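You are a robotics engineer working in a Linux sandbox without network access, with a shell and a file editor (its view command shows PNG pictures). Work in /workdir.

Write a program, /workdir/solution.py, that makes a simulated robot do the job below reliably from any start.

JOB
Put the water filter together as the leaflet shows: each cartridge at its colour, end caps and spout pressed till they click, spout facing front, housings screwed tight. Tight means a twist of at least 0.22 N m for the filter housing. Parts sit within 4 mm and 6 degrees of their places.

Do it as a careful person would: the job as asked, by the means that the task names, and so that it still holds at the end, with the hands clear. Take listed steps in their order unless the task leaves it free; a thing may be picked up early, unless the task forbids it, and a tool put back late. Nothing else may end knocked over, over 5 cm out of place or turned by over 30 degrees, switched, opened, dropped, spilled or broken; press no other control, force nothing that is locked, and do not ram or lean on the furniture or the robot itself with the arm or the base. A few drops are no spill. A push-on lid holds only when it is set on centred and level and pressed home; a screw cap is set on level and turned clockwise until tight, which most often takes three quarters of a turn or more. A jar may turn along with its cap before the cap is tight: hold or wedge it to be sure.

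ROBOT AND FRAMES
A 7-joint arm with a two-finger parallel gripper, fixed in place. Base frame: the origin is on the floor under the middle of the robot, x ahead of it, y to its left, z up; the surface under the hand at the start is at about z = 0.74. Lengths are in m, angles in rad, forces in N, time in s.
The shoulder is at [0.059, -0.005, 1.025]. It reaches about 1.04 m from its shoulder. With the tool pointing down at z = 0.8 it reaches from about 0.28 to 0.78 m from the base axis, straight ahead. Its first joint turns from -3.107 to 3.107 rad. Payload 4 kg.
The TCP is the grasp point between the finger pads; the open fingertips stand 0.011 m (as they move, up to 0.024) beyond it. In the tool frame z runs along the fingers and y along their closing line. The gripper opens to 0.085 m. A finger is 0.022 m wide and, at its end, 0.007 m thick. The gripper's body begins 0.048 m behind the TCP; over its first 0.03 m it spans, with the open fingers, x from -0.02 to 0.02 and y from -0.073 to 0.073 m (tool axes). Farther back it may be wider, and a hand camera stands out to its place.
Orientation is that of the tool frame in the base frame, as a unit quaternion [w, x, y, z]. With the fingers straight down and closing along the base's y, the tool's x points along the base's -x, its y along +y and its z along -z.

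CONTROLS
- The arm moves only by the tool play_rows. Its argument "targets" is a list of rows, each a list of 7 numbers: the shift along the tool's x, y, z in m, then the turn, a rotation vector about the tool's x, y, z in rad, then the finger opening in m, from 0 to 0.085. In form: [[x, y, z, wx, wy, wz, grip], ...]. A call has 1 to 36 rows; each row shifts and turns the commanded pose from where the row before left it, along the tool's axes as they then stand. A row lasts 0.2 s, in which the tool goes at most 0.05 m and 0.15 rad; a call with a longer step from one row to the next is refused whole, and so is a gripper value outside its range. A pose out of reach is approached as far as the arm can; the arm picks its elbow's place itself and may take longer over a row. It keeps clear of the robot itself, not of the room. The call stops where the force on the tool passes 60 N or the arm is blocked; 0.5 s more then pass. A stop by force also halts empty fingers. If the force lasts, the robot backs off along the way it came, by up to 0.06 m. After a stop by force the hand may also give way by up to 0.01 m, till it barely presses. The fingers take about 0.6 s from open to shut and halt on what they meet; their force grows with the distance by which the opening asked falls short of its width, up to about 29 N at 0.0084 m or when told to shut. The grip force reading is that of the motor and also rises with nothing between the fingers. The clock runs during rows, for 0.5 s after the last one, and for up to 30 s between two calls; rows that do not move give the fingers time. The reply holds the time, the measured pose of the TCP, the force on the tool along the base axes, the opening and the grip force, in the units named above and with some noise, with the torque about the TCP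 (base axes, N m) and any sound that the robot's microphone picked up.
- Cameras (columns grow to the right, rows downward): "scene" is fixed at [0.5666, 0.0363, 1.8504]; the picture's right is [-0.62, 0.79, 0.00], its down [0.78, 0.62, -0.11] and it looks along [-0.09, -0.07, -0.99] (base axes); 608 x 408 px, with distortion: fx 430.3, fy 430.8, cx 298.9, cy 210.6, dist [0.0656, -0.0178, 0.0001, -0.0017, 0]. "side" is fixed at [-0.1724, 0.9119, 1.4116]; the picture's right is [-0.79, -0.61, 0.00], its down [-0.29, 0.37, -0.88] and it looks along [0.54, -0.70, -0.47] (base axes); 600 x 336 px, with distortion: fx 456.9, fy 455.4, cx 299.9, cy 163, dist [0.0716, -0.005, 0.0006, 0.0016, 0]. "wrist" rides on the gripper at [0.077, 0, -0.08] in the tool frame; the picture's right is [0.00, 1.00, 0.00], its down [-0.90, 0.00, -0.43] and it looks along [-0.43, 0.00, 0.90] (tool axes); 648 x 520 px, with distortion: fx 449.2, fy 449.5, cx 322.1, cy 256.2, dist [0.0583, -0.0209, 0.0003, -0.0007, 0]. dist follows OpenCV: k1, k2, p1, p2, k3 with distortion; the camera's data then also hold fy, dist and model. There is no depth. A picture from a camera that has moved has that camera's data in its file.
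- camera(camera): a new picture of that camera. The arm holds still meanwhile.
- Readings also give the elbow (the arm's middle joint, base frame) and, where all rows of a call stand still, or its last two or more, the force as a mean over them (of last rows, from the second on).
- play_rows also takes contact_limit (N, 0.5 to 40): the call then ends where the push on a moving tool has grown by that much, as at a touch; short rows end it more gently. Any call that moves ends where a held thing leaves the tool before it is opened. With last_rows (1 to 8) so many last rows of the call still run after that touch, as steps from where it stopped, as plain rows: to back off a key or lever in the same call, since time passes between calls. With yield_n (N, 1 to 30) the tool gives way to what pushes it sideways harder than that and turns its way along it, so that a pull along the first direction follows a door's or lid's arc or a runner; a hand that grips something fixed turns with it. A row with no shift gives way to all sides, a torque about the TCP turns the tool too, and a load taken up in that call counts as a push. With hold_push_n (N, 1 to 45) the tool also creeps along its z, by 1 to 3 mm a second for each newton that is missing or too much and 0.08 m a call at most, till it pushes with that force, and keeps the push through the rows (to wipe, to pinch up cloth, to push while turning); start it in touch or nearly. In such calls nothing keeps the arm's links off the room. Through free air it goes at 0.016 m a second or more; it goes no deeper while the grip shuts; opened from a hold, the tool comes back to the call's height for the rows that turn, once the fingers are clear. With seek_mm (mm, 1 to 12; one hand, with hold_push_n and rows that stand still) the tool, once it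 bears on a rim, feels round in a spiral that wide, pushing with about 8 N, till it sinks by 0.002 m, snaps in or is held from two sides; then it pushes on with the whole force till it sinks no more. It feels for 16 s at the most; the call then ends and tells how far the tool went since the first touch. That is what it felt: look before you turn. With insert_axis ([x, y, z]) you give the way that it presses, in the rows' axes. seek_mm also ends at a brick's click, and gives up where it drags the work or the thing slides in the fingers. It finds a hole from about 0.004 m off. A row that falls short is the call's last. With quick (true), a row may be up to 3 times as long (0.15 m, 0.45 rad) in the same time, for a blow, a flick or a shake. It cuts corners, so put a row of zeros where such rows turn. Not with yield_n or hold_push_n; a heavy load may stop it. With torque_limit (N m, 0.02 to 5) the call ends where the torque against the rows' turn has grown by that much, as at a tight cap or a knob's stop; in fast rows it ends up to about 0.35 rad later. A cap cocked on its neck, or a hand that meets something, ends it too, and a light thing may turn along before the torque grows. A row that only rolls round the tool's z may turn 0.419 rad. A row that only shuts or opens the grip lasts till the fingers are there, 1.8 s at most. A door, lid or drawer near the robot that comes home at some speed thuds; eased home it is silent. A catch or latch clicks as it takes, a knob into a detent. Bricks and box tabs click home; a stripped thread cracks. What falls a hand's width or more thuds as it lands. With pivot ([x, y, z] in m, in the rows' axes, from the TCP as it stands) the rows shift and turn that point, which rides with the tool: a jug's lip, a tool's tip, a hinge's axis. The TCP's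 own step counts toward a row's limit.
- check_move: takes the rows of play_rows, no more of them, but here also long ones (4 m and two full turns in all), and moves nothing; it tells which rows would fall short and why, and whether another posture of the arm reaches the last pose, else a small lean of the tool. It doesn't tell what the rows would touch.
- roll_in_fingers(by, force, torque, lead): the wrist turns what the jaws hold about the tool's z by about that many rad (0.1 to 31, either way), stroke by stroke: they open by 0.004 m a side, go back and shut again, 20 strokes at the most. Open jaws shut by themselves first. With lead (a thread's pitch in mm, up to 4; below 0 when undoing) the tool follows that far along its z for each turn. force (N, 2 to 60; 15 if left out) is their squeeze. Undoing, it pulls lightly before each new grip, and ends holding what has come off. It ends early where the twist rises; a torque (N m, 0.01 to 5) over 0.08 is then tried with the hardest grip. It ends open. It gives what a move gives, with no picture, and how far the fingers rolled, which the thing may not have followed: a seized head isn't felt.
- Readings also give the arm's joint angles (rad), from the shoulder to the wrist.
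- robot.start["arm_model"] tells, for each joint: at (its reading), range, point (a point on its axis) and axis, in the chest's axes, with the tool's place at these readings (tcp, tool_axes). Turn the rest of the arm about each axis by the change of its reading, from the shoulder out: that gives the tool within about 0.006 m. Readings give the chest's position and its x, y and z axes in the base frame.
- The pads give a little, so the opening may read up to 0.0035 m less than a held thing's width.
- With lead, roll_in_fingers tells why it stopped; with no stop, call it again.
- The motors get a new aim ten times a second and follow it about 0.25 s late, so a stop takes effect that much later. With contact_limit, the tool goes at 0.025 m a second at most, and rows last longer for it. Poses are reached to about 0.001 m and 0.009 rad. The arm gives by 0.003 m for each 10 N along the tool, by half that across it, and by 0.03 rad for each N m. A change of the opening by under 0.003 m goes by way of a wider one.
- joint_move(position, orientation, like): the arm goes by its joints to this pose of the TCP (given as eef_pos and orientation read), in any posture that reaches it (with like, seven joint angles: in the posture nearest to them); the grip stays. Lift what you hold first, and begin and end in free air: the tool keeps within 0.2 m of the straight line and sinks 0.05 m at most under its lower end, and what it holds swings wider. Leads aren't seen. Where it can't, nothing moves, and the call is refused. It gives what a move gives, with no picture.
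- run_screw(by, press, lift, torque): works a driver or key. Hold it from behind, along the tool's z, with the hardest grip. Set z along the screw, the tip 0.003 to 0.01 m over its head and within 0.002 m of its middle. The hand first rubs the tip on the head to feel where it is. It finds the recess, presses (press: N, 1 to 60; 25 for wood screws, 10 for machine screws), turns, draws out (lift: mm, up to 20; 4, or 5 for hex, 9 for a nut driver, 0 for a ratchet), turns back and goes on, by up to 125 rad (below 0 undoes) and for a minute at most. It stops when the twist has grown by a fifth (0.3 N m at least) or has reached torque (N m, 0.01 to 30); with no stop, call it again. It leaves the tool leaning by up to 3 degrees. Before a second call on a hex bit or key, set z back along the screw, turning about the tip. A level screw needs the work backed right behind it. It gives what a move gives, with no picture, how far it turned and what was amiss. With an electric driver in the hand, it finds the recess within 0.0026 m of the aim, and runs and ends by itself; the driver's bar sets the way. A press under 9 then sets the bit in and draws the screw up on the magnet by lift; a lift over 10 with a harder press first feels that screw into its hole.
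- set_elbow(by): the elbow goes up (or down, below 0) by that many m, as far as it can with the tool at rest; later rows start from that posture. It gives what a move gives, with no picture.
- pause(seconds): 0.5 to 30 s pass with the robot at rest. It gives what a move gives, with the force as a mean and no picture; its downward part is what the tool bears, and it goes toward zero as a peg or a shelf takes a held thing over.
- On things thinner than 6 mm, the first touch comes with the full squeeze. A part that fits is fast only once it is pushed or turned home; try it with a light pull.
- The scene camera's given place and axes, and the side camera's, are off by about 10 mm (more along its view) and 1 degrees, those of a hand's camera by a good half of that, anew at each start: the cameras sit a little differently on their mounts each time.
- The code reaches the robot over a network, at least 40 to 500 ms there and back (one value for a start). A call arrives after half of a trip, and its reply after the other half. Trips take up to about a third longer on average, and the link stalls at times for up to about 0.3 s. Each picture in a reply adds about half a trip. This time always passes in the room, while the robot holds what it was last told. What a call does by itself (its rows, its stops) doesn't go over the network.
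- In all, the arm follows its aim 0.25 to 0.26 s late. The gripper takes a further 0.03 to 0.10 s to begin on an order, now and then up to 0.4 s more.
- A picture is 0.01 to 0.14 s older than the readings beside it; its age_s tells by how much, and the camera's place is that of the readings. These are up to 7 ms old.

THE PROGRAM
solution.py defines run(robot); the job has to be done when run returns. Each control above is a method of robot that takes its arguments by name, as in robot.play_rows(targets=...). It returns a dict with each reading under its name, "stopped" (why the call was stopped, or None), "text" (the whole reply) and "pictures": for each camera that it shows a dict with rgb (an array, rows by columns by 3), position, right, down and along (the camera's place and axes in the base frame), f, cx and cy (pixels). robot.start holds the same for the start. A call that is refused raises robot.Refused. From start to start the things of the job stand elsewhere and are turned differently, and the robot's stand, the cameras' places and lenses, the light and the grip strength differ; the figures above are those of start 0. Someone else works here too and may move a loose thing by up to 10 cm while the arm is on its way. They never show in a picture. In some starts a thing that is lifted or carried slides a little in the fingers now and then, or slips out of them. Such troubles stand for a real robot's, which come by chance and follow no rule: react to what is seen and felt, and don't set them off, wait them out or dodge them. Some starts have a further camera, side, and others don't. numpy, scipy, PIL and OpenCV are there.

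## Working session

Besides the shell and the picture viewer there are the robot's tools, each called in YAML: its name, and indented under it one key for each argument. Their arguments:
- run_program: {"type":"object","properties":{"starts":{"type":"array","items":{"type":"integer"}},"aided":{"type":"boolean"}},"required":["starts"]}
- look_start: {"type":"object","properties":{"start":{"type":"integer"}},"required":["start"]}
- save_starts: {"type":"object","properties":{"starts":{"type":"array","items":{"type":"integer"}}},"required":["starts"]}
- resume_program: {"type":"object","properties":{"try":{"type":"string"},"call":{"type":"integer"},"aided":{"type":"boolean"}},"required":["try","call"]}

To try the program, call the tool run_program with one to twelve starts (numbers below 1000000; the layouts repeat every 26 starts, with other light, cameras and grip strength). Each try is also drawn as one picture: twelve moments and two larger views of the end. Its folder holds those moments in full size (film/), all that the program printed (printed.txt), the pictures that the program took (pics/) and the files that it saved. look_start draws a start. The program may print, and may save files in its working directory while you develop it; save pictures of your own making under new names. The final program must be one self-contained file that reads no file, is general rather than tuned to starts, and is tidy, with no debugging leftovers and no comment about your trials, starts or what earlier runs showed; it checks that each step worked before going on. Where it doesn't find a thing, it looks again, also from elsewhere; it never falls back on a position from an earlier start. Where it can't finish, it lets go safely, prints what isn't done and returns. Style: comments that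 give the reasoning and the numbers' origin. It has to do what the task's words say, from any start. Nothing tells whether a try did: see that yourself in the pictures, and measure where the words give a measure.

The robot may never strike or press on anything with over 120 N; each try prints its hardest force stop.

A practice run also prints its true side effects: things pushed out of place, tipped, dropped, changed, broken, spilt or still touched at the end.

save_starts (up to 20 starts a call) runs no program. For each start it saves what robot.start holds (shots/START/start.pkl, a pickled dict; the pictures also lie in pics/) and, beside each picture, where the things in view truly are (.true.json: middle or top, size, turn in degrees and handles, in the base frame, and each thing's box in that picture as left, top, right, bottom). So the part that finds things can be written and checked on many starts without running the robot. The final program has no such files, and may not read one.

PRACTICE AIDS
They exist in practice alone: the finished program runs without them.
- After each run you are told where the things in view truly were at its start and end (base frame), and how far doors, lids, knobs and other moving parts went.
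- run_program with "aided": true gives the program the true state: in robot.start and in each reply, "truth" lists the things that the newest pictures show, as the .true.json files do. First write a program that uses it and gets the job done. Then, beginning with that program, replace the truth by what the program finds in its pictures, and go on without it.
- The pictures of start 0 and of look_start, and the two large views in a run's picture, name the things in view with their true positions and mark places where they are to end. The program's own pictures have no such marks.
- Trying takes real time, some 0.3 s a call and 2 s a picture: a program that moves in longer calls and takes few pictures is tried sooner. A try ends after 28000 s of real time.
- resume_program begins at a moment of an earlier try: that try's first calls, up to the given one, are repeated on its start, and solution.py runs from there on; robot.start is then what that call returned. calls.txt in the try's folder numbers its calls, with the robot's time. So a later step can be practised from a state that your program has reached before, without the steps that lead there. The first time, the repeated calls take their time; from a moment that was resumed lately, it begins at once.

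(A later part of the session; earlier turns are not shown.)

```bash
cd /workdir; cat src/c_see.py
```

```text
# ---------------------------------------------------------------- pictures

def sample(image, pixels):
    pixels = np.asarray(pixels, np.float32)
    return cv2.remap(image, pixels[..., 0], pixels[..., 1], cv2.INTER_LINEAR, borderMode=cv2.BORDER_REPLICATE)


def wood_colour(rgb):
    """The table's colour in a picture, and the share of the picture that it takes."""
    pixels = rgb[::4, ::4].reshape(-1, 3)
    log = np.log(pixels + 4)
    warm = (log[:, 0] - log[:, 2] > 0.28) & (log[:, 0] - log[:, 1] < 0.55) & (log[:, 1] - log[:, 2] < 0.7)
    return (np.median(pixels[warm], 0) if warm.any() else np.median(pixels, 0)), warm.mean()


class View:
    """One picture of the hand camera, with its geometry and its colours."""

    WOOD = np.array([1.31, 1.0, 0.75], np.float32)      # the table's colour where white is white

    def __init__(self, picture, opening, mount, wood=None):
        self.rgb = np.asarray(picture["rgb"], np.float32)
        self.size = np.array(self.rgb.shape[1::-1])
        self.focal = np.array([picture["f"], picture.get("fy", picture["f"])])
        self.centre = np.array([picture["cx"], picture["cy"]])
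        self.dist = np.asarray(picture.get("dist", np.zeros(5)), float)
        axes = Rotation.from_matrix(np.array([picture["right"], picture["down"], picture["along"]]).T).as_matrix()
        self.given = pose(picture["position"], axes)
        # The given place follows the hand itself, more truly than the joint readings do.
        self.tool = self.given @ inverse(CAMERA)
        self.opening = opening
        self.set_mount(mount)
        # The table is the reference for the light: its hue from a wide view, its brightness from this one.
        own, share = wood_colour(self.rgb)
        self.wood = own if wood is None else wood * (own[1] / wood[1] if share > 0.15 else 1)
        self.maps = {}

    def set_mount(self, mount):
        self.camera = self.given @ pose(mount[:3], rot(mount[3:]))
        self.place = self.camera[:3, 3]

    def project(self, points):
        q = (np.asarray(points) - self.place) @ self.camera[:3, :3]
        depth = np.maximum(q[..., 2], 1e-3)
        # Far outside the picture the lens formula would fold points back in.
        x, y = np.clip(q[..., 0] / depth, -1.3, 1.3), np.clip(q[..., 1] / depth, -1.3, 1.3)
        k1, k2, p1, p2, k3 = self.dist
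        r2 = x * x + y * y
        gain = 1 + r2 * (k1 + r2 * (k2 + r2 * k3))
        u = x * gain + 2 * p1 * x * y + p2 * (r2 + 2 * x * x)
        v = y * gain + p1 * (r2 + 2 * y * y) + 2 * p2 * x * y
        return np.stack([u, v], -1) * self.focal + self.centre

    def before_lens(self, points):
        """Which points lie in the picture or not far outside it, where project() is true."""
        q = (points - self.place) @ self.camera[:3, :3]
        return abs(q[:, :2]).max(1) < 1.3 * q[:, 2]

    def pixels_per_metre(self, point):
        return self.focal[0] / np.linalg.norm(point - self.place)

    def colour(self, name):
        """How much each pixel is of the named colour, from 0 to 1."""
        if not self.maps:
            light = cv2.GaussianBlur(self.rgb, (0, 0), 0.7) * (self.WOOD / self.wood).astype(np.float32)
            log = np.log(light + 0.04)
            # Log ratios to green don't change in shade. They are: wood (0.26, -0.27), white and black
            # about (0, 0), red (0.9, -0.3), yellow (0.24, -1.45), green (-0.6, -0.43), blue (-0.5, 0.5).
            r, b, bright = log[..., 0] - log[..., 1], log[..., 2] - log[..., 1], light[..., 1]
            grey = ramp(b - r, -0.42, -0.24) * ramp(r, -0.32, -0.16)
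            woody = ramp(np.hypot(r - 0.26, b + 0.32), 0.3, 0.16)
            shade = np.log(self.rgb.mean(2) + 15)
            streaks = cv2.GaussianBlur(abs(cv2.GaussianBlur(shade, (0, 0), 0.7) - cv2.GaussianBlur(shade, (0, 0), 2.5)), (0, 0), 1.5)
            self.maps = {
                "red": ramp(r, 0.42, 0.68) * ramp(b, -0.9, -0.7),
                "yellow": ramp(b, -0.6, -1.0) * ramp(r, 0.7, 0.55),
                "green": ramp(r, -0.1, -0.4) * ramp(b, -0.08, -0.22),
                "blue": ramp(b - r, 0.3, 0.7) * ramp(b, 0.08, 0.22),
                "grey": grey,
                "chrome": grey * ramp(streaks, 0.015, 0.06),
                "glassy": ramp(b - r, -0.4, -0.2) * ramp(b, -0.25, -0.1),               # a housing, bands and all
                "white": grey * ramp(bright, 0.6, 0.9),
                "warmth": r - b,
                "black": grey * ramp(bright, 0.95, 0.7),
                "wood": woody,
                "pale": woody * ramp(bright, 1.05, 1.35) * ramp(b + r, 0.0, -0.1),     # the block and the rest
                "dark": np.clip(1 - light[..., 0] / 2, 0, 1),                          # print on the white base
            }
            self.maps["near blue"] = cv2.dilate(ramp(b - r, 0.15, 0.45) * ramp(b, 0.0, 0.15), np.ones((5, 5), np.uint8))
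        return self.maps[name]

    def clear(self, blockers=()):
        """1 where neither the fingers nor the given convex bodies cover the picture, else 0."""
        mask = np.ones(self.rgb.shape[:2], np.uint8)
        fingers = [carry(self.tool, np.vstack([np.c_[np.full(len(c), x), c] for x in (-half, half)]))
                   for half, c in finger_pieces(self.opening)]
        for body in [*fingers, *blockers]:
            # Only what lies before the lens can be drawn.
            body = body[(body - self.place) @ self.camera[:3, 2] > 0.005]
            if len(body) > 2:
                cv2.fillConvexPoly(mask, cv2.convexHull(np.round(self.project(body)).astype(np.int32)), 0)
        return cv2.erode(mask, np.ones((7, 7), np.uint8), borderValue=0).astype(np.float32)


# ---------------------------------------------------------------- fitting outlines

class Piece(NamedTuple):
    """A convex body whose outline shows as the edge of a colour."""
    colour: str
    body: np.ndarray
    span: tuple = (-np.inf, np.inf)     # only the stretch between these heights counts
    facing: int = 0                     # a ring on an end face shows only from above (1) or from below (-1)
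    tube: float = 0.0                   # if given, the body is the middle line of a tube of this radius


def hull_marks(flat, body, least, most):
    """Evenly spaced points of a body that lie on the outline of its flat image, and the outward normals there."""
    a = cv2.convexHull(flat.astype(np.float32), returnPoints=False)[:, 0]
    b = np.roll(a, -1)
    side = flat[b] - flat[a]
    length = np.maximum(np.linalg.norm(side, axis=1), 1e-9)
    ends = np.r_[0, np.cumsum(length)]
    marks = np.arange(0, ends[-1], max(least, ends[-1] / most))
    k = np.searchsorted(ends, marks, "right") - 1
    share = ((marks - ends[k]) / length[k])[:, None]
    normals = unit(np.c_[side[k, 1], -side[k, 0]])
    normals *= np.sign(((flat[a[k]] - flat[a].mean(0)) * normals).sum(1))[:, None]
    return body[a[k]] * (1 - share) + body[b[k]] * share, normals


def silhouette(view, frame, piece):
    """Points of a piece that lie on its outline in a view, and the outline's outward normals."""
    body = piece.body
    sight = unit(carry(inverse(frame), view.place) - body)
    if piece.tube:
        side = piece.tube * unit(np.cross(np.gradient(body, axis=0), sight))
        points = np.vstack([body + side, body - side])
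        return points, unit(view.project(carry(frame, points)) - view.project(carry(frame, np.vstack([body, body]))))
    near = view.before_lens(carry(frame, body))
    body = body[near] if near.sum() > 2 else body
    points, normals = hull_marks(view.project(carry(frame, body)), body, 1.5, 150)
    kept = (piece.span[0] <= points[:, 2]) & (points[:, 2] <= piece.span[1])
    if piece.facing and piece.facing * sight[0, 2] < 0.2:
        kept[:] = False
    return points[kept], normals[kept]


def find_edges(view, colour, pixels, normals, reach):
    """Along each normal, the spot where the colour ends, and whether there is one within reach.

    The colour "any" stands for every change of light or hue: white on white and chrome have no other.
    """
    steps = np.arange(-reach - 4, reach + 4.01, 0.5)
    lines = pixels[:, None] + steps[None, :, None] * normals[:, None]
    light = sample(view.rgb, lines)
    if colour == "any":
        drop = 2 * np.linalg.norm(ndimage.gaussian_filter1d(np.log(light + 15), 2, order=1, axis=1), axis=2)
    else:
        drop = -2 * ndimage.gaussian_filter1d(sample(view.colour(colour), lines), 2, order=1, axis=1)
    best = (drop * (abs(steps) <= reach) * (1 - 0.4 * (steps / reach) ** 2)).argmax(1)
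    # The colour maps are not linear in the light, so the exact spot is the raw picture's steepest change.
    change = (ndimage.gaussian_filter1d(light, 1.2, order=1, axis=1) ** 2).sum(2)
    offset = steps[best]
    for _ in range(3):
        weight = change * np.exp(-0.5 * ((steps - offset[:, None]) / 1.2) ** 2) + 1e-12
        offset = (weight * steps).sum(1) / weight.sum(1)
    return pixels + offset[:, None] * normals, drop[np.arange(len(best)), best] > (0.05 if colour in ("dark", "any") else 0.1)


@dataclass
class Fit:
    pose: np.ndarray
    quality: float              # the share of the visible outline that lies on an edge
    seen: float                 # the share of the outline that is visible
    mount: np.ndarray = None


def fit_outlines(views, pieces, start, spread, reach=0.005, axes=np.eye(3), blockers=(), mount=None, pivot=(0, 0, 0)):
    """Move a part until its outlines lie on the pictures' edges.

    The pieces are given in the part's frame. spread holds the expected error of the
    start in three shifts and three turns about the given axes; 0 keeps one fixed. With mount, the
    camera's seat is fitted as well.
    """
    spread = np.r_[spread, [0.006] * 3 + [0.012] * 3 if mount is not None else [0] * 6]
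    free = spread > 0

    def unpack(x):
        step = np.zeros(12)
        step[free] = x * spread[free]
        if mount is not None:
            for view in views:
                view.set_mount(mount + step[6:])
        return pose(carry(start, pivot) + axes @ step[:3], rot(axes @ step[3:6]) @ start[:3, :3]) @ inverse(pose(pivot)), step[6:]

    def misfit(x):
        frame = unpack(x)[0]
        return np.concatenate([((view.project(carry(view.tool if on_hand else frame, points)) - edges) * normals).sum(1)
                               for view, on_hand, points, edges, normals in found] + [0.5 * x])

    x, frame = np.zeros(free.sum()), start
    masks = [view.clear(blockers) for view in views]
    widest = max(3.0, reach * max(view.pixels_per_metre(start[:3, 3]) for view in views))
    for pixels_reach in [*np.geomspace(widest, 2.5, 2 + int(np.log2(widest / 2.5) * 1.5)), 2.5]:
        found, visible, total = [], 0, 0
        for view, mask in zip(views, masks):
            # The pads pin the camera down at close range, once the rest has brought them within a few pixels.
            fingers = pad_pieces(view.opening) if mount is not None and pixels_reach < 8 else []
            for on_hand, piece in [(False, piece) for piece in pieces] + [(True, piece) for piece in fingers]:
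                place = view.tool if on_hand else frame
                points, normals = silhouette(view, place, piece)
                pixels = view.project(carry(place, points))
                shown = np.ones(len(points), bool) if on_hand or not len(points) else sample(mask, pixels[None])[0] > 0.5
                total, visible = total + len(points), visible + shown.sum()
                if shown.any():
                    edges, good = find_edges(view, piece.colour, pixels[shown], normals[shown], pixels_reach)
                    found.append((view, on_hand, points[shown][good], edges[good], normals[shown][good]))
        count = sum(len(entry[2]) for entry in found)
        if count < 12:
            return Fit(start, 0.0, visible / max(total, 1), mount)
        if free.any():
            x = least_squares(misfit, x, loss="cauchy", f_scale=max(0.4, pixels_reach / 4), max_nfev=20).x
        frame = unpack(x)[0]
    on_edge = (abs(misfit(x)[:count]) < 1.2).sum()
    return Fit(frame, on_edge / visible, visible / total, None if mount is None else mount + unpack(x)[1])


def pad_pieces(opening):
    """The last 25 mm of the two finger pads, with their chamfered tips, in the tool frame."""
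    tip, ys = fingertip(opening), opening / 2 + np.array([0, 0.0066])
    pad = np.vstack([lattice([-x, x], ys, [tip - z]) for x, z in ((PAD_HALF, 0.03), (PAD_HALF, 0.0033), (PAD_HALF - 0.0029, 0))])
    return [Piece("any", pad * [1, side, 1], (tip - 0.025, np.inf)) for side in (1, -1)]


@lru_cache(maxsize=None)
def part_pieces(kind, tumbled=False):
    """A part's coloured outline, and further ones that hold where gloss or a like background spoils the first.

    For a part that may lie any way round, they also tell one end from the other.
    """
    outline = Piece("any" if kind.colour == "white" else kind.colour, rings(kind.profile))
    top = Piece("any", rings(kind.profile[-1:]), facing=1)
    if kind is GASKET:
        return [outline]
    if kind is CAP:
        return [outline, top, Piece("any", rings([(CAP_BORE, 0)]), facing=-1)]
    if kind is HOUSING and tumbled:
        return [outline, top, Piece("blue", rings(HOUSING_FOOT))]
    if kind is HOUSING:
        return [outline, top, Piece("any", rings(HOUSING_FOOT + kind.profile[-1:]), (-np.inf, HOUSING_FOOT[-1][1] + 0.001))]
    if kind is SPOUT:
        peg = Piece("chrome", rings([(PEG_RADIUS, -PEG_LENGTH), (PEG_RADIUS, 0)]), (-np.inf, -0.001))
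        return [outline, peg, Piece("chrome", spout_line(0.002), tube=TUBE_RADIUS)]
    return [outline, Piece("any", rings(NIPPLE))]


@lru_cache(maxsize=None)
def base_pieces(drains):
    """The base's outline, its two dark labels and, while the sockets are empty, their drain holes."""
    pieces = [Piece("grey", rounded_box(PLATE_X, PLATE_Y, (-PLATE_THICK, 0), PLATE_ROUND))]
    for colour in ("black", "green"):
        pieces.append(Piece("dark", lattice(SOCKET_X[colour] + np.array([-1, 1]) * LABEL_HALF[0],
                                            LABEL_Y + np.array([-1, 1]) * LABEL_HALF[1], [0])))
    if drains:
        pieces += [Piece("dark", rings([(DRAIN_RADIUS, 0.0003)], 24) + [at, 0, 0]) for at in SOCKET_X.values()]
    return pieces


COLLAR_TOP = Piece("grey", rings([(COLLAR_RADIUS, COLLAR_HEIGHT)]))
BLOCK_PIECES = [Piece("any", rounded_box(BLOCK_X, BLOCK_Y, (0, BLOCK_HEIGHT), 0.002))]


# ---------------------------------------------------------------- searching the table

WHOLE_TABLE = (0.1, 1.2), (-0.85, 0.85)


def square(place, half):
    return [(c - half, c + half) for c in place[:2]]


def search(views, probes, level, yaws=(0.0,), area=WHOLE_TABLE, blockers=(), count=1, gap=0.03):
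    """The best places for a pattern that stands at the given height, as (score, pose).

    probes are (colour, weight, points): the colour should show at those points of the pattern, or,
    with a weight below 0, should not. Each probe scores its weight times a mean from -0.5 to 0.5.
    """
    (x0, x1), (y0, y1) = area
    cell = 0.004 if x1 - x0 > 0.3 else 0.003
    xs, ys = np.arange(x0, x1, cell), np.arange(y0, y1, cell)
    margin = int(max(np.linalg.norm(points[:, :2], axis=1).max() for _, _, points in probes) / cell) + 2
    masks = [view.clear(blockers) for view in views]
    layers = {}
    for z in {z for _, _, points in probes for z in points[:, 2]}:
        grid = lattice(xs, ys, [level + z]).reshape(len(xs), len(ys), 3)
        pixels = [view.project(grid) for view in views]
        shown = [sample(mask, p) for mask, p in zip(masks, pixels)]
        for colour in {colour for colour, _, points in probes if z in points[:, 2]}:
            layer = sum(s * (sample(view.colour(colour), p) - 0.5) for view, p, s in zip(views, pixels, shown))
            layers[colour, z] = np.pad(layer / np.maximum(sum(shown), 1), margin)
    best, best_yaw = np.full((len(xs), len(ys)), -np.inf, np.float32), np.zeros((len(xs), len(ys)))
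    for yaw in yaws:
        score = np.zeros_like(best)
        for colour, weight, points in probes:
            part = np.zeros_like(best)
            for (i, j), z in zip(np.round((points @ rot_z(yaw).T)[:, :2] / cell).astype(int) + margin, points[:, 2]):
                part += layers[colour, z][i:i + len(xs), j:j + len(ys)]
            score += part * (weight / len(points))
        best_yaw[score > best] = yaw
        best = np.maximum(best, score)
    results = []
    for _ in range(count):
        i, j = np.unravel_index(best.argmax(), best.shape)
        results.append((float(best[i, j]), pose([xs[i], ys[j], level], rot_z(best_yaw[i, j]))))
        best[np.hypot(xs[:, None] - xs[i], ys[None] - ys[j]) < gap] = -np.inf
    return results


@lru_cache(maxsize=None)
def part_probes(kind):
    """A standing round part: its colour inside its outline, and not just outside."""
    r, top = kind.radius, kind.profile[-1][1]
    if kind is GASKET:
        return [("red", 1, rings([(0.0265, 0.004)], 16)), ("red", -1, rings([(0.017, 0.004), (0.037, 0.004)], 8))]
    if kind is HOUSING:
        return [("glassy", 0.7, rings([(0.02, z) for z in (0.005, 0.055, 0.107)], 8)),
                ("near blue", 0.6, rings([(0.026, 0.107), (0.0265, 0.095)], 12)),
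                ("glassy", -0.7, rings([(r + 0.008, 0.107), (r + 0.008, 0.005)], 10))]
    return [(kind.colour, 1, rings([(0.75 * r, top * share) for share in (0.05, 0.5, 0.95)], 8)),
            (kind.colour, -1, rings([(r + 0.008, 0.0), (r + 0.008, top)], 10))]


@lru_cache(maxsize=None)
def tumbled_probes(kind, pitch, roll=0):
    """Probes for a part that is rolled about its axis and then tipped towards +x (degrees), and its pose among them.

    Its middle is over the origin and its lowest point at height 0. The heights are rounded, so that probes share their layers.
    """
    axes = rot([0, pitch * DEG, 0]) @ rot_z(roll * DEG)
    frame = pose(-axes @ middle(kind), axes)
    frame = raised(frame, -carry(frame, skin(kind))[:, 2].min())
    if kind is SPOUT:
        line = carry(frame, np.vstack([lattice([0], [0], [0.005, 0.012, 0.02]), spout_line(0.012)]))
        side = unit(np.cross(np.gradient(line, axis=0), UP)) * np.where(np.arange(len(line)) < 4, 0.016, 0.009)[:, None]
        probes = [("chrome", 1, line), ("chrome", -1, np.vstack([line + side, line - side]))]
    else:
        inside = [("cream" if colour == "white" else colour, weight, carry(frame, points))
                  for colour, weight, points in part_probes(kind) if weight > 0]
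        body = carry(frame, rings([(kind.radius, 0), (kind.radius, kind.profile[-1][1])], 24))
        edge, normals = hull_marks(body[:, :2] * 1000, body, 0, 20)
        outside = edge + 0.007 * np.c_[normals, np.zeros(len(edge))]
        if kind is GASKET:
            outside = np.vstack([outside, carry(frame, rings([(0.012, 0.003)], 8))])
        probes = inside + [(inside[0][0], -inside[0][1], outside)]
    return [(colour, weight, np.c_[points[:, :2], np.round(points[:, 2] / 0.004) * 0.004]) for colour, weight, points in probes], frame


def search_tumbled(views, kind, levels, attitudes, area, blockers, count=1):
    """The best poses of a part that lies or leans in one of these attitudes, as (score, pose)."""
    found = []
    for attitude in attitudes:
        probes, frame = tumbled_probes(kind, *attitude)
        yaws = np.arange(0, 360, 6 if kind is SPOUT else 15) * DEG if attitude[0] else (0.0,)
        for level in levels:
            found += [(score, place @ frame) for score, place in search(views, probes, level, yaws, area, blockers, count)]
    return sorted(found, key=lambda entry: -entry[0])


def band_score(views, frame):
    """How well a housing's wall is blue and clear where it should be: its top band is 10 mm wider than its foot band."""
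    marks = np.array([(-0.005, -1), (0.007, 1), (0.018, -2), (0.082, -1), (0.092, 2), (0.102, 1)])
    score = 0
    for view in views:
        wall = unit(carry(inverse(frame), view.place) * [1, 1, 0]) * HOUSING.radius + marks[:, :1] * UP
        score += sample(view.colour("blue"), view.project(carry(frame, wall))[None])[0] @ marks[:, 1] / 4
    return score / len(views)


def bow_score(views, frame):
    """How well chrome shows along a standing spout's bow, and not beside it."""
    back, side = bow(np.arange(30, 151, 15) * DEG) + UP * 0.002, np.array([0, 0.011, 0])
    score = 0
    for view in views:
        for weight, points in ((1, back), (-1, np.vstack([back + side, back - side]))):
            score += weight * sample(view.colour("chrome"), view.project(carry(frame, points))[None]).mean()
    return score / len(views)


def base_probes():
    (x0, x1), (y0, y1) = PLATE_X, PLATE_Y
    return [("white", 1, border(x0 + 0.006, x1 - 0.006, y0 + 0.004, y1 - 0.004, 0, 8)),
            ("white", -1, border(x0 - 0.012, x1 + 0.012, y0 - 0.012, y1 + 0.012, 0, 8)),
            ("green", 0.3, lattice(SOCKET_X["green"] + np.array([-0.018, 0, 0.018]), [LABEL_Y], [0])),
            ("black", 0.3, lattice([-0.018, 0, 0.018], [LABEL_Y], [0]))]


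def leaflet_probes():
    slope = SHEET_BACK / SHEET_HEIGHT

    def sheet(ys, heights):
        return np.array([(z * slope, y, z) for y in ys for z in heights])

    across, sides = np.linspace(-0.2, 0.2, 7), np.array([-1, 1])
    return [("white", 0.5, sheet(across, [0.008, 0.12, 0.25])),
            ("wood", 0.5, lattice([-0.012], across, [0.0])),
            ("white", 0.5, sheet(sides * (SHEET_HALF - 0.008), [0.008, 0.06, 0.12])),
            ("white", -0.5, sheet(sides * (SHEET_HALF + 0.012), [0.008, 0.06, 0.12]))]


def block_probes():
    (x0, x1), (y0, y1) = BLOCK_X, BLOCK_Y
    return [("pale", 1, border(x0 + 0.005, x1 - 0.005, y0 + 0.005, y1 - 0.005, BLOCK_HEIGHT, 5)),
            ("pale", -1, border(x0 - 0.008, x1 + 0.008, y0 - 0.008, y1 + 0.008, BLOCK_HEIGHT, 5))]


def spout_probes():
    """Chrome shows grey only where it faces up: along the bow's back and on the collar's shoulder."""
    back = np.round(bow(np.array([45, 65, 90, 115, 135]) * DEG) + [0.003, 0, 0.002], 3)
    return [("grey", 1, back), ("grey", -1, np.vstack([back + [0, 0.011, 0], back - [0, 0.011, 0]])),
            ("grey", 0.6, rings([(0.0075, COLLAR_HEIGHT)], 8)), ("grey", -0.3, rings([(0.017, COLLAR_HEIGHT)], 8))]


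def rest_probes():
    x, y = REST_HALF
    return [("pale", 1, border(0.004 - x, x - 0.004, 0.004 - y, y - 0.004, REST_BOARD, 9)),
            ("pale", -1, border(-x - 0.008, x + 0.008, -y - 0.008, y + 0.008, REST_BOARD, 9)),
            ("red", 0.5, np.vstack([rings([(0.0265, REST_HEIGHT + 0.004)], 8) + [i * REST_PITCH, 0, 0] for i in (-1, 0, 1)]))]
```

```bash
cd /workdir; cat src/d_room.py src/e_arm.py
```

```text
# ---------------------------------------------------------------- reach and clearance

@dataclass
class Solid:
    """A box or an upright cylinder, in its own frame, that the hand has to keep clear of."""
    frame: np.ndarray
    half: np.ndarray
    round: bool = False
    floor: bool = False         # parts stand on it, so fingertips do come near it

    def distance(self, points):
        q = abs(carry(inverse(self.frame), points))
        out = q - self.half
        if self.round:
            out = np.stack([np.hypot(q[..., 0], q[..., 1]) - self.half[0], out[..., 2]], -1)
        return np.linalg.norm(np.maximum(out, 0), axis=-1) + np.minimum(out.max(-1), 0)

    def corners(self):
        x, y, z = self.half
        return carry(self.frame, rings([(x, -z), (x, z)], 16) if self.round else lattice([-x, x], [-y, y], [-z, z]))


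def box(frame, xs, ys, zs, floor=False):
    spans = np.array([xs, ys, zs], float)
    return Solid(frame @ pose(spans.mean(1)), np.ptp(spans, axis=1) / 2, floor=floor)


def post(frame, radius, z0, z1, floor=False):
    return Solid(frame @ pose([0, 0, (z0 + z1) / 2]), np.array([radius, radius, (z1 - z0) / 2]), True, floor)


def part_solids(kind, frame):
    if kind is SPOUT:
        return [post(frame, COLLAR_RADIUS, 0, BOW_LEVEL),
                box(frame, (-0.006, 2 * BOW_RADIUS + 0.006), (-0.008, 0.008), (BOW_LEVEL - 0.02, kind.height))]
    return [post(frame, kind.radius, 0, kind.height)]


def clearances(tools, points, solids, floor_gain=1):
    """For each tool pose, the least distance from the tool's points to the solids, up to 0.05 m."""
    tools = np.asarray(tools)
    spots = points @ tools[:, :3, :3].transpose(0, 2, 1) + tools[:, None, :3, 3]
    low, high = spots.min((0, 1)), spots.max((0, 1))
    near = [s for s in solids if np.linalg.norm(np.clip(s.frame[:3, 3], low, high) - s.frame[:3, 3]) < np.linalg.norm(s.half) + 0.05]
    return np.min([s.distance(spots).min(1) * (floor_gain if s.floor else 1) for s in near] + [np.full(len(tools), 0.05)], 0)


# The arm's upper arm, forearm, and wrist to TCP, from the joint points of its model.
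SHOULDER, UPPER_ARM, FOREARM, WRIST = np.array([0.06, 0.0, 1.025]), 0.4208, 0.3144, 0.3096
NEAREST, FARTHEST = 0.29, 0.722         # shoulder to wrist: short of folded (0.244) and of straight (0.735)
ELBOW_UP = [0.0, 0.4, 0.0, 1.3, 0.0, 1.4, 0.0]      # the posture used throughout: last joint in mid range


def bearing(place):
    return heading(place - SHOULDER)


def hand_axes(yaw, tilt):
    """Fingers down, the camera's side towards yaw, and the fingers leant that way by tilt."""
    return rot_z(yaw) @ rot([0, -tilt, 0]) @ np.diag([1.0, -1, -1])


def posture(tool):
    """With the elbow up: how far the wrist is from the shoulder, how much it bends, and how far the hand rolls."""
    x, y, z = tool[:3, :3].T
    to_wrist = tool[:3, 3] - WRIST * z - SHOULDER
    span, along = np.linalg.norm(to_wrist), unit(to_wrist)
    elbow_along = (UPPER_ARM ** 2 - FOREARM ** 2 + span ** 2) / (2 * span)
    elbow_up = np.sqrt(max(UPPER_ARM ** 2 - elbow_along ** 2, 0))
    forearm = unit(along * (span - elbow_along) - unit(UP - along * along[2]) * elbow_up)
    return span, np.arccos(np.clip(forearm @ z, -1, 1)), abs(np.arctan2(forearm @ y, forearm @ x))


def strain(tool):
    """How near a pose takes the arm to its limits: 0 is easy, over 1 is too far.

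    The bend ends at 2.04, and at 0 the wrist flips. The roll ends at 3.05, and the elbow's own swing adds to it.
    """
    span, bend, roll = posture(tool)
    return max(0.0, (span - 0.68) / (FARTHEST + 0.001 - 0.68), (0.36 - span) / (0.36 - NEAREST + 0.001),
               (bend - 1.7) / 0.25, (0.6 - bend) / 0.35, (roll - 1.2) / 1.1)


def within_reach(tool):
    """The pose, drawn in towards the shoulder or pushed away from it as far as the arm needs."""
    to_wrist = tool[:3, 3] - WRIST * tool[:3, 2] - SHOULDER
    span = np.linalg.norm(to_wrist)
    level = unit(to_wrist * [1, 1, 0]) * np.sqrt(max(np.clip(span, NEAREST, FARTHEST) ** 2 - to_wrist[2] ** 2, 0))
    tool = pose(level - to_wrist * [1, 1, 0]) @ tool
    # The nearer the hand, the less the wrist bends.
    for _ in range(40):
        span, bend, roll = posture(tool)
        if bend <= 1.98 and (bend >= 0.2 and roll <= 2.6 or span > 0.6):
            break
        tool = pose((-0.004 if bend > 1.98 else 0.004) * unit(level)) @ tool
    return tool


def straight(a, b, shares):
    turn = rotvec(a[:3, :3].T @ b[:3, :3])
    return [pose(a[:3, 3] + s * (b - a)[:3, 3], a[:3, :3] @ rot(s * turn)) for s in shares]


def swing(a, b, shares):
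    """Poses from a to b on an arc round the shoulder, with the hand turning through its middle position."""
    def split(tool):
        around = bearing(tool[:3, 3])
        local = pose(axes=rot_z(-around)) @ pose(-SHOULDER) @ tool
        yaw = heading(np.cross(UP, local[:3, 1]))
        return np.array([around, yaw]), pose(local[:3, 3], rot_z(-yaw) @ local[:3, :3])

    (angles_a, local_a), (angles_b, local_b) = split(a), split(b)
    poses = []
    for s, local in zip(shares, straight(local_a, local_b, shares)):
        around, yaw = angles_a + s * (angles_b - angles_a)
        poses.append(pose(SHOULDER, rot_z(around)) @ pose(local[:3, 3], rot_z(yaw) @ local[:3, :3]))
    return poses


def eased(a, b, step, turn_step=0.1):
    """Shares of the way from a to b, one a row, that start and end slowly."""
    shift, turn = separation(a, b)
    count = 1 + int(np.ceil(1.5 * max(shift / step, turn / turn_step)))
    s = np.arange(1, count + 1) / count
    return s * s * (3 - 2 * s)


def route(start, goal, points, solids, widened, room):
    """The two corners of the lowest way up, across and down that keeps the tool's points clear.

    The way across keeps 15 mm from the widened solids, with this much more room below. The ways up and down may come as near as
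    4 mm, or as near as their ends are anyway.
    """
    least = np.minimum(clearances([start, goal], points, solids) - 0.002, 0.004)
    shares = np.linspace(0, 1, 25)
    for level in np.arange(min(start[2, 3], goal[2, 3]), 1.3, 0.015):
        a, b = (within_reach(raised(end, max(0, level - end[2, 3]))) for end in (start, goal))
        if (clearances([raised(within_reach(p), -room) for p in swing(a, b, shares)], points, widened).min() > 0.015
                and clearances(straight(start, a, shares[::3]), points, solids).min() > least[0]
                and clearances(straight(goal, b, shares[::3]), points, solids).min() > least[1]):
            return a, b
    raise Trouble("there is no clear way for the hand")


def camera_pose(point, distance, yaw, tilt, aside=0.0):
    """The tool pose from which the hand camera looks at a point, straight or from aside; yaw counts from the point's bearing."""
    axes = hand_axes(bearing(point) + yaw, tilt)
    return pose(point - axes @ (CAMERA[:3, 3] + distance * CAMERA[:3, 2] + aside * CAMERA[:3, 0]), axes)


def overview_pose(around, out):
    """Looking straight down on the table at this bearing and this far out from the shoulder."""
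    return camera_pose(np.r_[SHOULDER[:2], TABLE] + rot_z(around) @ [out, 0, 0], 0.59, 0, 25 * DEG)


# ---------------------------------------------------------------- grips

class Grip(NamedTuple):
    tool: np.ndarray            # the tool's pose in the part's frame
    width: float
    opening: float              # on the way there


def grip_spot(kind):
    """The spout is taken by its bow, about over its centre of mass: there it has the least cause to swing."""
    return np.array([middle(kind)[0], 0, kind.grip_level])


def tip_corners(opening):
    return lattice([-PAD_HALF, PAD_HALF], [-opening / 2, opening / 2], [fingertip(opening)])


def tip_level(tool, opening):
    """The height of the fingertips' lowest corner."""
    return carry(tool, tip_corners(opening))[:, 2].min()


def top_grip(kind, yaw, tilt, floor):
    """A grip on an upright part, with the fingertips above this height on it."""
    axes, tip = hand_axes(yaw, tilt), fingertip(kind.grip_width)
    tool = pose(grip_spot(kind) - axes[:, 2] * (tip - kind.grip_inset), axes)
    return Grip(raised(tool, max(0, floor - tip_level(tool, kind.grip_width))), kind.grip_width, min(kind.grip_width + 0.02, OPEN))


def side_grip(part, level, width, axes, floor, solids):
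    """The grip at this height on a fallen part that covers most of it with the pads, and the share covered.

    The fingers keep clear of the solids, and of the floor that the part is to be set on: (down, depth) in its frame.
    """
    tip, spot, opening = fingertip(width), np.array([0, 0, level]), width + 0.014
    shifts = lattice(np.arange(-8, 9, 2) * 0.001, [0], np.arange(17, -4, -2) * 0.001 - tip)
    touch = lattice([0], [0], np.linspace(-1, 1, 7) * min(0.008, 0.4 * part.kind.height)) @ axes - shifts[:, None]
    cover = (ramp(PAD_HALF - abs(touch[..., 0]), 0, 0.004) * ramp(tip - touch[..., 2], 0, 0.004)).mean(1)
    cover *= ((spot + (shifts[:, None] + tip_corners(width)) @ axes.T) @ floor[0]).max(1) < floor[1]
    order = [k for k in np.argsort(abs(shifts[:, 0]) - cover) if cover[k] > 0.3]
    fingers = np.vstack([hand_skin(opening), hand_skin(width)])
    for some in np.split(np.array(order, int), [1]):
        tools = [pose(spot + axes @ shifts[k], axes) for k in some]
        gaps = clearances([part.pose @ tool for tool in tools], fingers[fingers[:, 2] > tip - 0.03], solids) if tools else []
        for k, tool, gap in zip(some, tools, gaps):
            if gap > 0.0015:
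                return Grip(tool, width, opening), cover[k]
    return None, 0


def lowest(kind, down):
    """How far a part reaches in this direction of its own frame."""
    return (skin(kind) @ down).max()


def between_pads(kind, held):
    """A part's pose in the tool frame, once the closing fingers have centred it and turned it flat to the pads."""
    axis = held[:3, 2]
    if abs(axis[1]) > 0.7:
        return held
    axes = turn_onto(axis, unit(axis * [1, 0, 1])) @ held[:3, :3]
    if kind is SPOUT and abs(axes[1, 1]) > 0.8:
        axes = turn_onto(axes[:, 1], unit(axes[:, 1] * [0, 1, 0])) @ axes
    return pose(held[:3, 3] * [1, 0, 1], axes)


def backed_off(kind, frame, tool, width):
    """The tool drawn back along its fingers till they are 10 mm over the part, or well beside a tall one."""
    top = carry(frame, skin(kind))[:, 2].max()
    way = max(top + 0.01 - tip_level(tool, width), 0) / -tool[2, 2]
    return tool @ pose([0, 0, -way if way < 0.13 else -0.07])


def awkwardness(kind, frame, grip, lift, solids, slack=0.0):
    """A cost for holding a part at this frame, lifting it, and coming or going with open fingers.

    A plan is made without slack, so that it is still allowed with it when things turn out a little different.
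    """
    tool = raised(frame @ grip.tool, 0.005 * slack)
    if tool[2, 2] > -0.4:
        return np.inf
    above, back = raised(tool, lift), backed_off(kind, frame, tool, grip.width)
    effort = max(strain(tool), strain(above), strain(back))
    if effort > 1 + 0.1 * slack:
        return np.inf
    points = np.vstack([hand_skin(grip.opening), hand_skin(grip.width)])      # closing fingers grow longer
    gap = clearances([above, *straight(tool, back, [0, 0.33, 0.67, 1])], points, solids, floor_gain=8).min()
    if gap < 0.002 * (1 - slack):
        return np.inf
    return effort ** 2 + 3 * ramp(gap, 0.02, 0) ** 2 + 0.05 * abs(wrap(heading(tool[:, 0]) - bearing(tool[:3, 3])))


# ---------------------------------------------------------------- the arm

class Arm:
    """Moves in absolute poses, and pictures of the hand camera.

    Rows count from the commanded pose, and the joints stick some 0.5 mm to either side of it. Correcting
    from the readings would only hunt to and fro, so the commanded pose is kept track of instead.
    """

    def __init__(self, robot):
        self.robot, self.reply = robot, robot.start
        self.aim = self.reading         # the commanded pose, in the readings' terms
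        self.bias = np.eye(4)           # from a pose as read to the pose that the camera tells
        self.opening = OPEN             # as last ordered
        self.mount = np.zeros(6)        # shift and turn of the camera from its nominal seat
        self.wood = None
        self.clicks = 0                 # how many replies have told of a snap so far

    @property
    def reading(self):
        w, x, y, z = self.reply["orientation"]
        return pose(self.reply["eef_pos"], Rotation.from_quat([x, y, z, w]).as_matrix())

    @property
    def tool(self):
        return self.reading @ self.bias

    @property
    def ordered(self):
        return self.aim @ self.bias

    @property
    def width(self):
        return self.reply["width"]

    @property
    def joints(self):
        return self.reply["joint angles"]

    @property
    def twisted(self):
        """The wrist has flipped or the elbow hangs far out, so that reach is no longer as posture() works it out."""
        return self.joints[5] < 0 or abs(self.joints[2]) > 1.5

    def call(self, control, **arguments):
        """Use one of the robot's controls; gives why it stopped, if it did."""
        try:
            self.reply = getattr(self.robot, control)(**arguments)
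        except self.robot.Refused as refusal:
            raise Trouble(f"{control} was refused: {refusal}") from None
        self.clicks += bool(re.search("heard:.*(snap|click)", self.reply["text"]))
        return self.reply["stopped"]

    def follow(self, poses, **options):
        """Play a row for each pose, or more where one would be too long; gives why that stopped, if it did."""
        way = [self.aim]
        for goal in (p @ inverse(self.bias) for p in poses):
            shift, turn = separation(way[-1], goal)
            count = int(max(shift / 0.048, turn / 0.145)) + 1
            way += straight(way[-1], goal, np.arange(1, count + 1) / count)
        for first in range(0, len(way) - 1, 36):
            chain = way[first:first + 37]
            steps = [inverse(a) @ b for a, b in zip(chain, chain[1:])]
            rows = [[*map(float, step[:3, 3]), *map(float, rotvec(step[:3, :3])), float(self.opening)] for step in steps]
            stopped = self.call("play_rows", targets=rows, **options)
            self.aim = chain[-1]
            if "out of reach" in self.reply["text"]:
                self.aim = self.reading
                raise Trouble("a pose was out of the arm's reach")
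            if stopped:
                # After a stop the commanded pose lies on the rows' line, as far along as the tool got.
                line = [p for a, b in zip(chain, chain[1:]) for p in straight(a, b, np.linspace(0, 1, 16))]
                self.aim = min(line, key=lambda p: np.dot(separation(p, self.reading), [1, 0.05]))
                return stopped
        return None

    def move(self, goal, step=0.035, path=straight):
        """Go through free air, by at most this step a row."""
        start = self.ordered
        if np.dot(separation(start, goal), [1, 0.1]) < 0.001:
            return
        stopped = self.follow([within_reach(p) for p in path(start, goal, eased(start, goal, step))])
        if stopped:
            raise Trouble(f"a move was stopped: {stopped}")
        # In free air the readings scatter round the commanded pose; a large gap means that a control has moved it.
        gap = np.dot(separation(self.aim, self.reading), [1, 0.15])
        self.aim, = straight(self.aim, self.reading, [1 if gap > 0.005 else 0.2])

    def feel(self, goal, limit, step=0.003):
        """Go straight till the push has grown by the limit; tells whether it did.

        The arm stops 0.25 s late and gives 1.65 N a mm, so each mm of the step adds 2 N to the touch.
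        """
        start = self.ordered
        count = int(separation(start, goal)[0] / step) + 1
        return bool(self.follow(straight(start, goal, np.arange(1, count + 1) / count), contact_limit=limit))

    def hold_still(self):
        self.follow([self.ordered])

    def set_fingers(self, opening):
        self.opening = min(opening, OPEN)
        self.hold_still()

    def wind_wrist(self, angle):
        """Roll about the fingers' own axis till the last joint reads about this angle, and set the elbow up again."""
        start, roll = self.ordered, self.joints[6] - angle
        self.follow([start @ pose(axes=rot_z(roll * share)) for share in (0.25, 0.5, 0.75, 1)])
        self.raise_elbow()

    def raise_elbow(self):
        """The elbow drifts aside as the wrist rolls, which takes the wrist's joints towards their ends."""
        if abs(self.joints[2]) > 0.6:
            self.call("set_elbow", by=0.2)
            self.aim = self.reading

    def take_posture(self, goal):
        x, y, z, w = Rotation.from_matrix(goal[:3, :3]).as_quat().tolist()
        like = [bearing(goal[:3, 3]), *ELBOW_UP[1:]]
        stopped = self.call("joint_move", position=goal[:3, 3].tolist(), orientation=[w, x, y, z], like=like)
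        self.aim = self.reading if stopped else goal

    def untwist(self):
        """A change of posture swings the hand about, so it is made well over all things on the table."""
        with suppress(Trouble):
            self.move(raised(self.ordered, max(0.02, 1.12 - self.tool[2, 3])))
        self.take_posture(overview_pose(np.clip(bearing(self.tool[:3, 3]), -0.6, 0.6), 0.6))

    def look(self):
        self.hold_still()       # a picture is older than its pose, so the arm has to be quite at rest
        picture = self.robot.camera(camera="wrist")["pictures"]["wrist"]
        view = View(picture, self.width, self.mount, self.wood)
        self.bias = inverse(self.reading) @ view.tool
        return view
```

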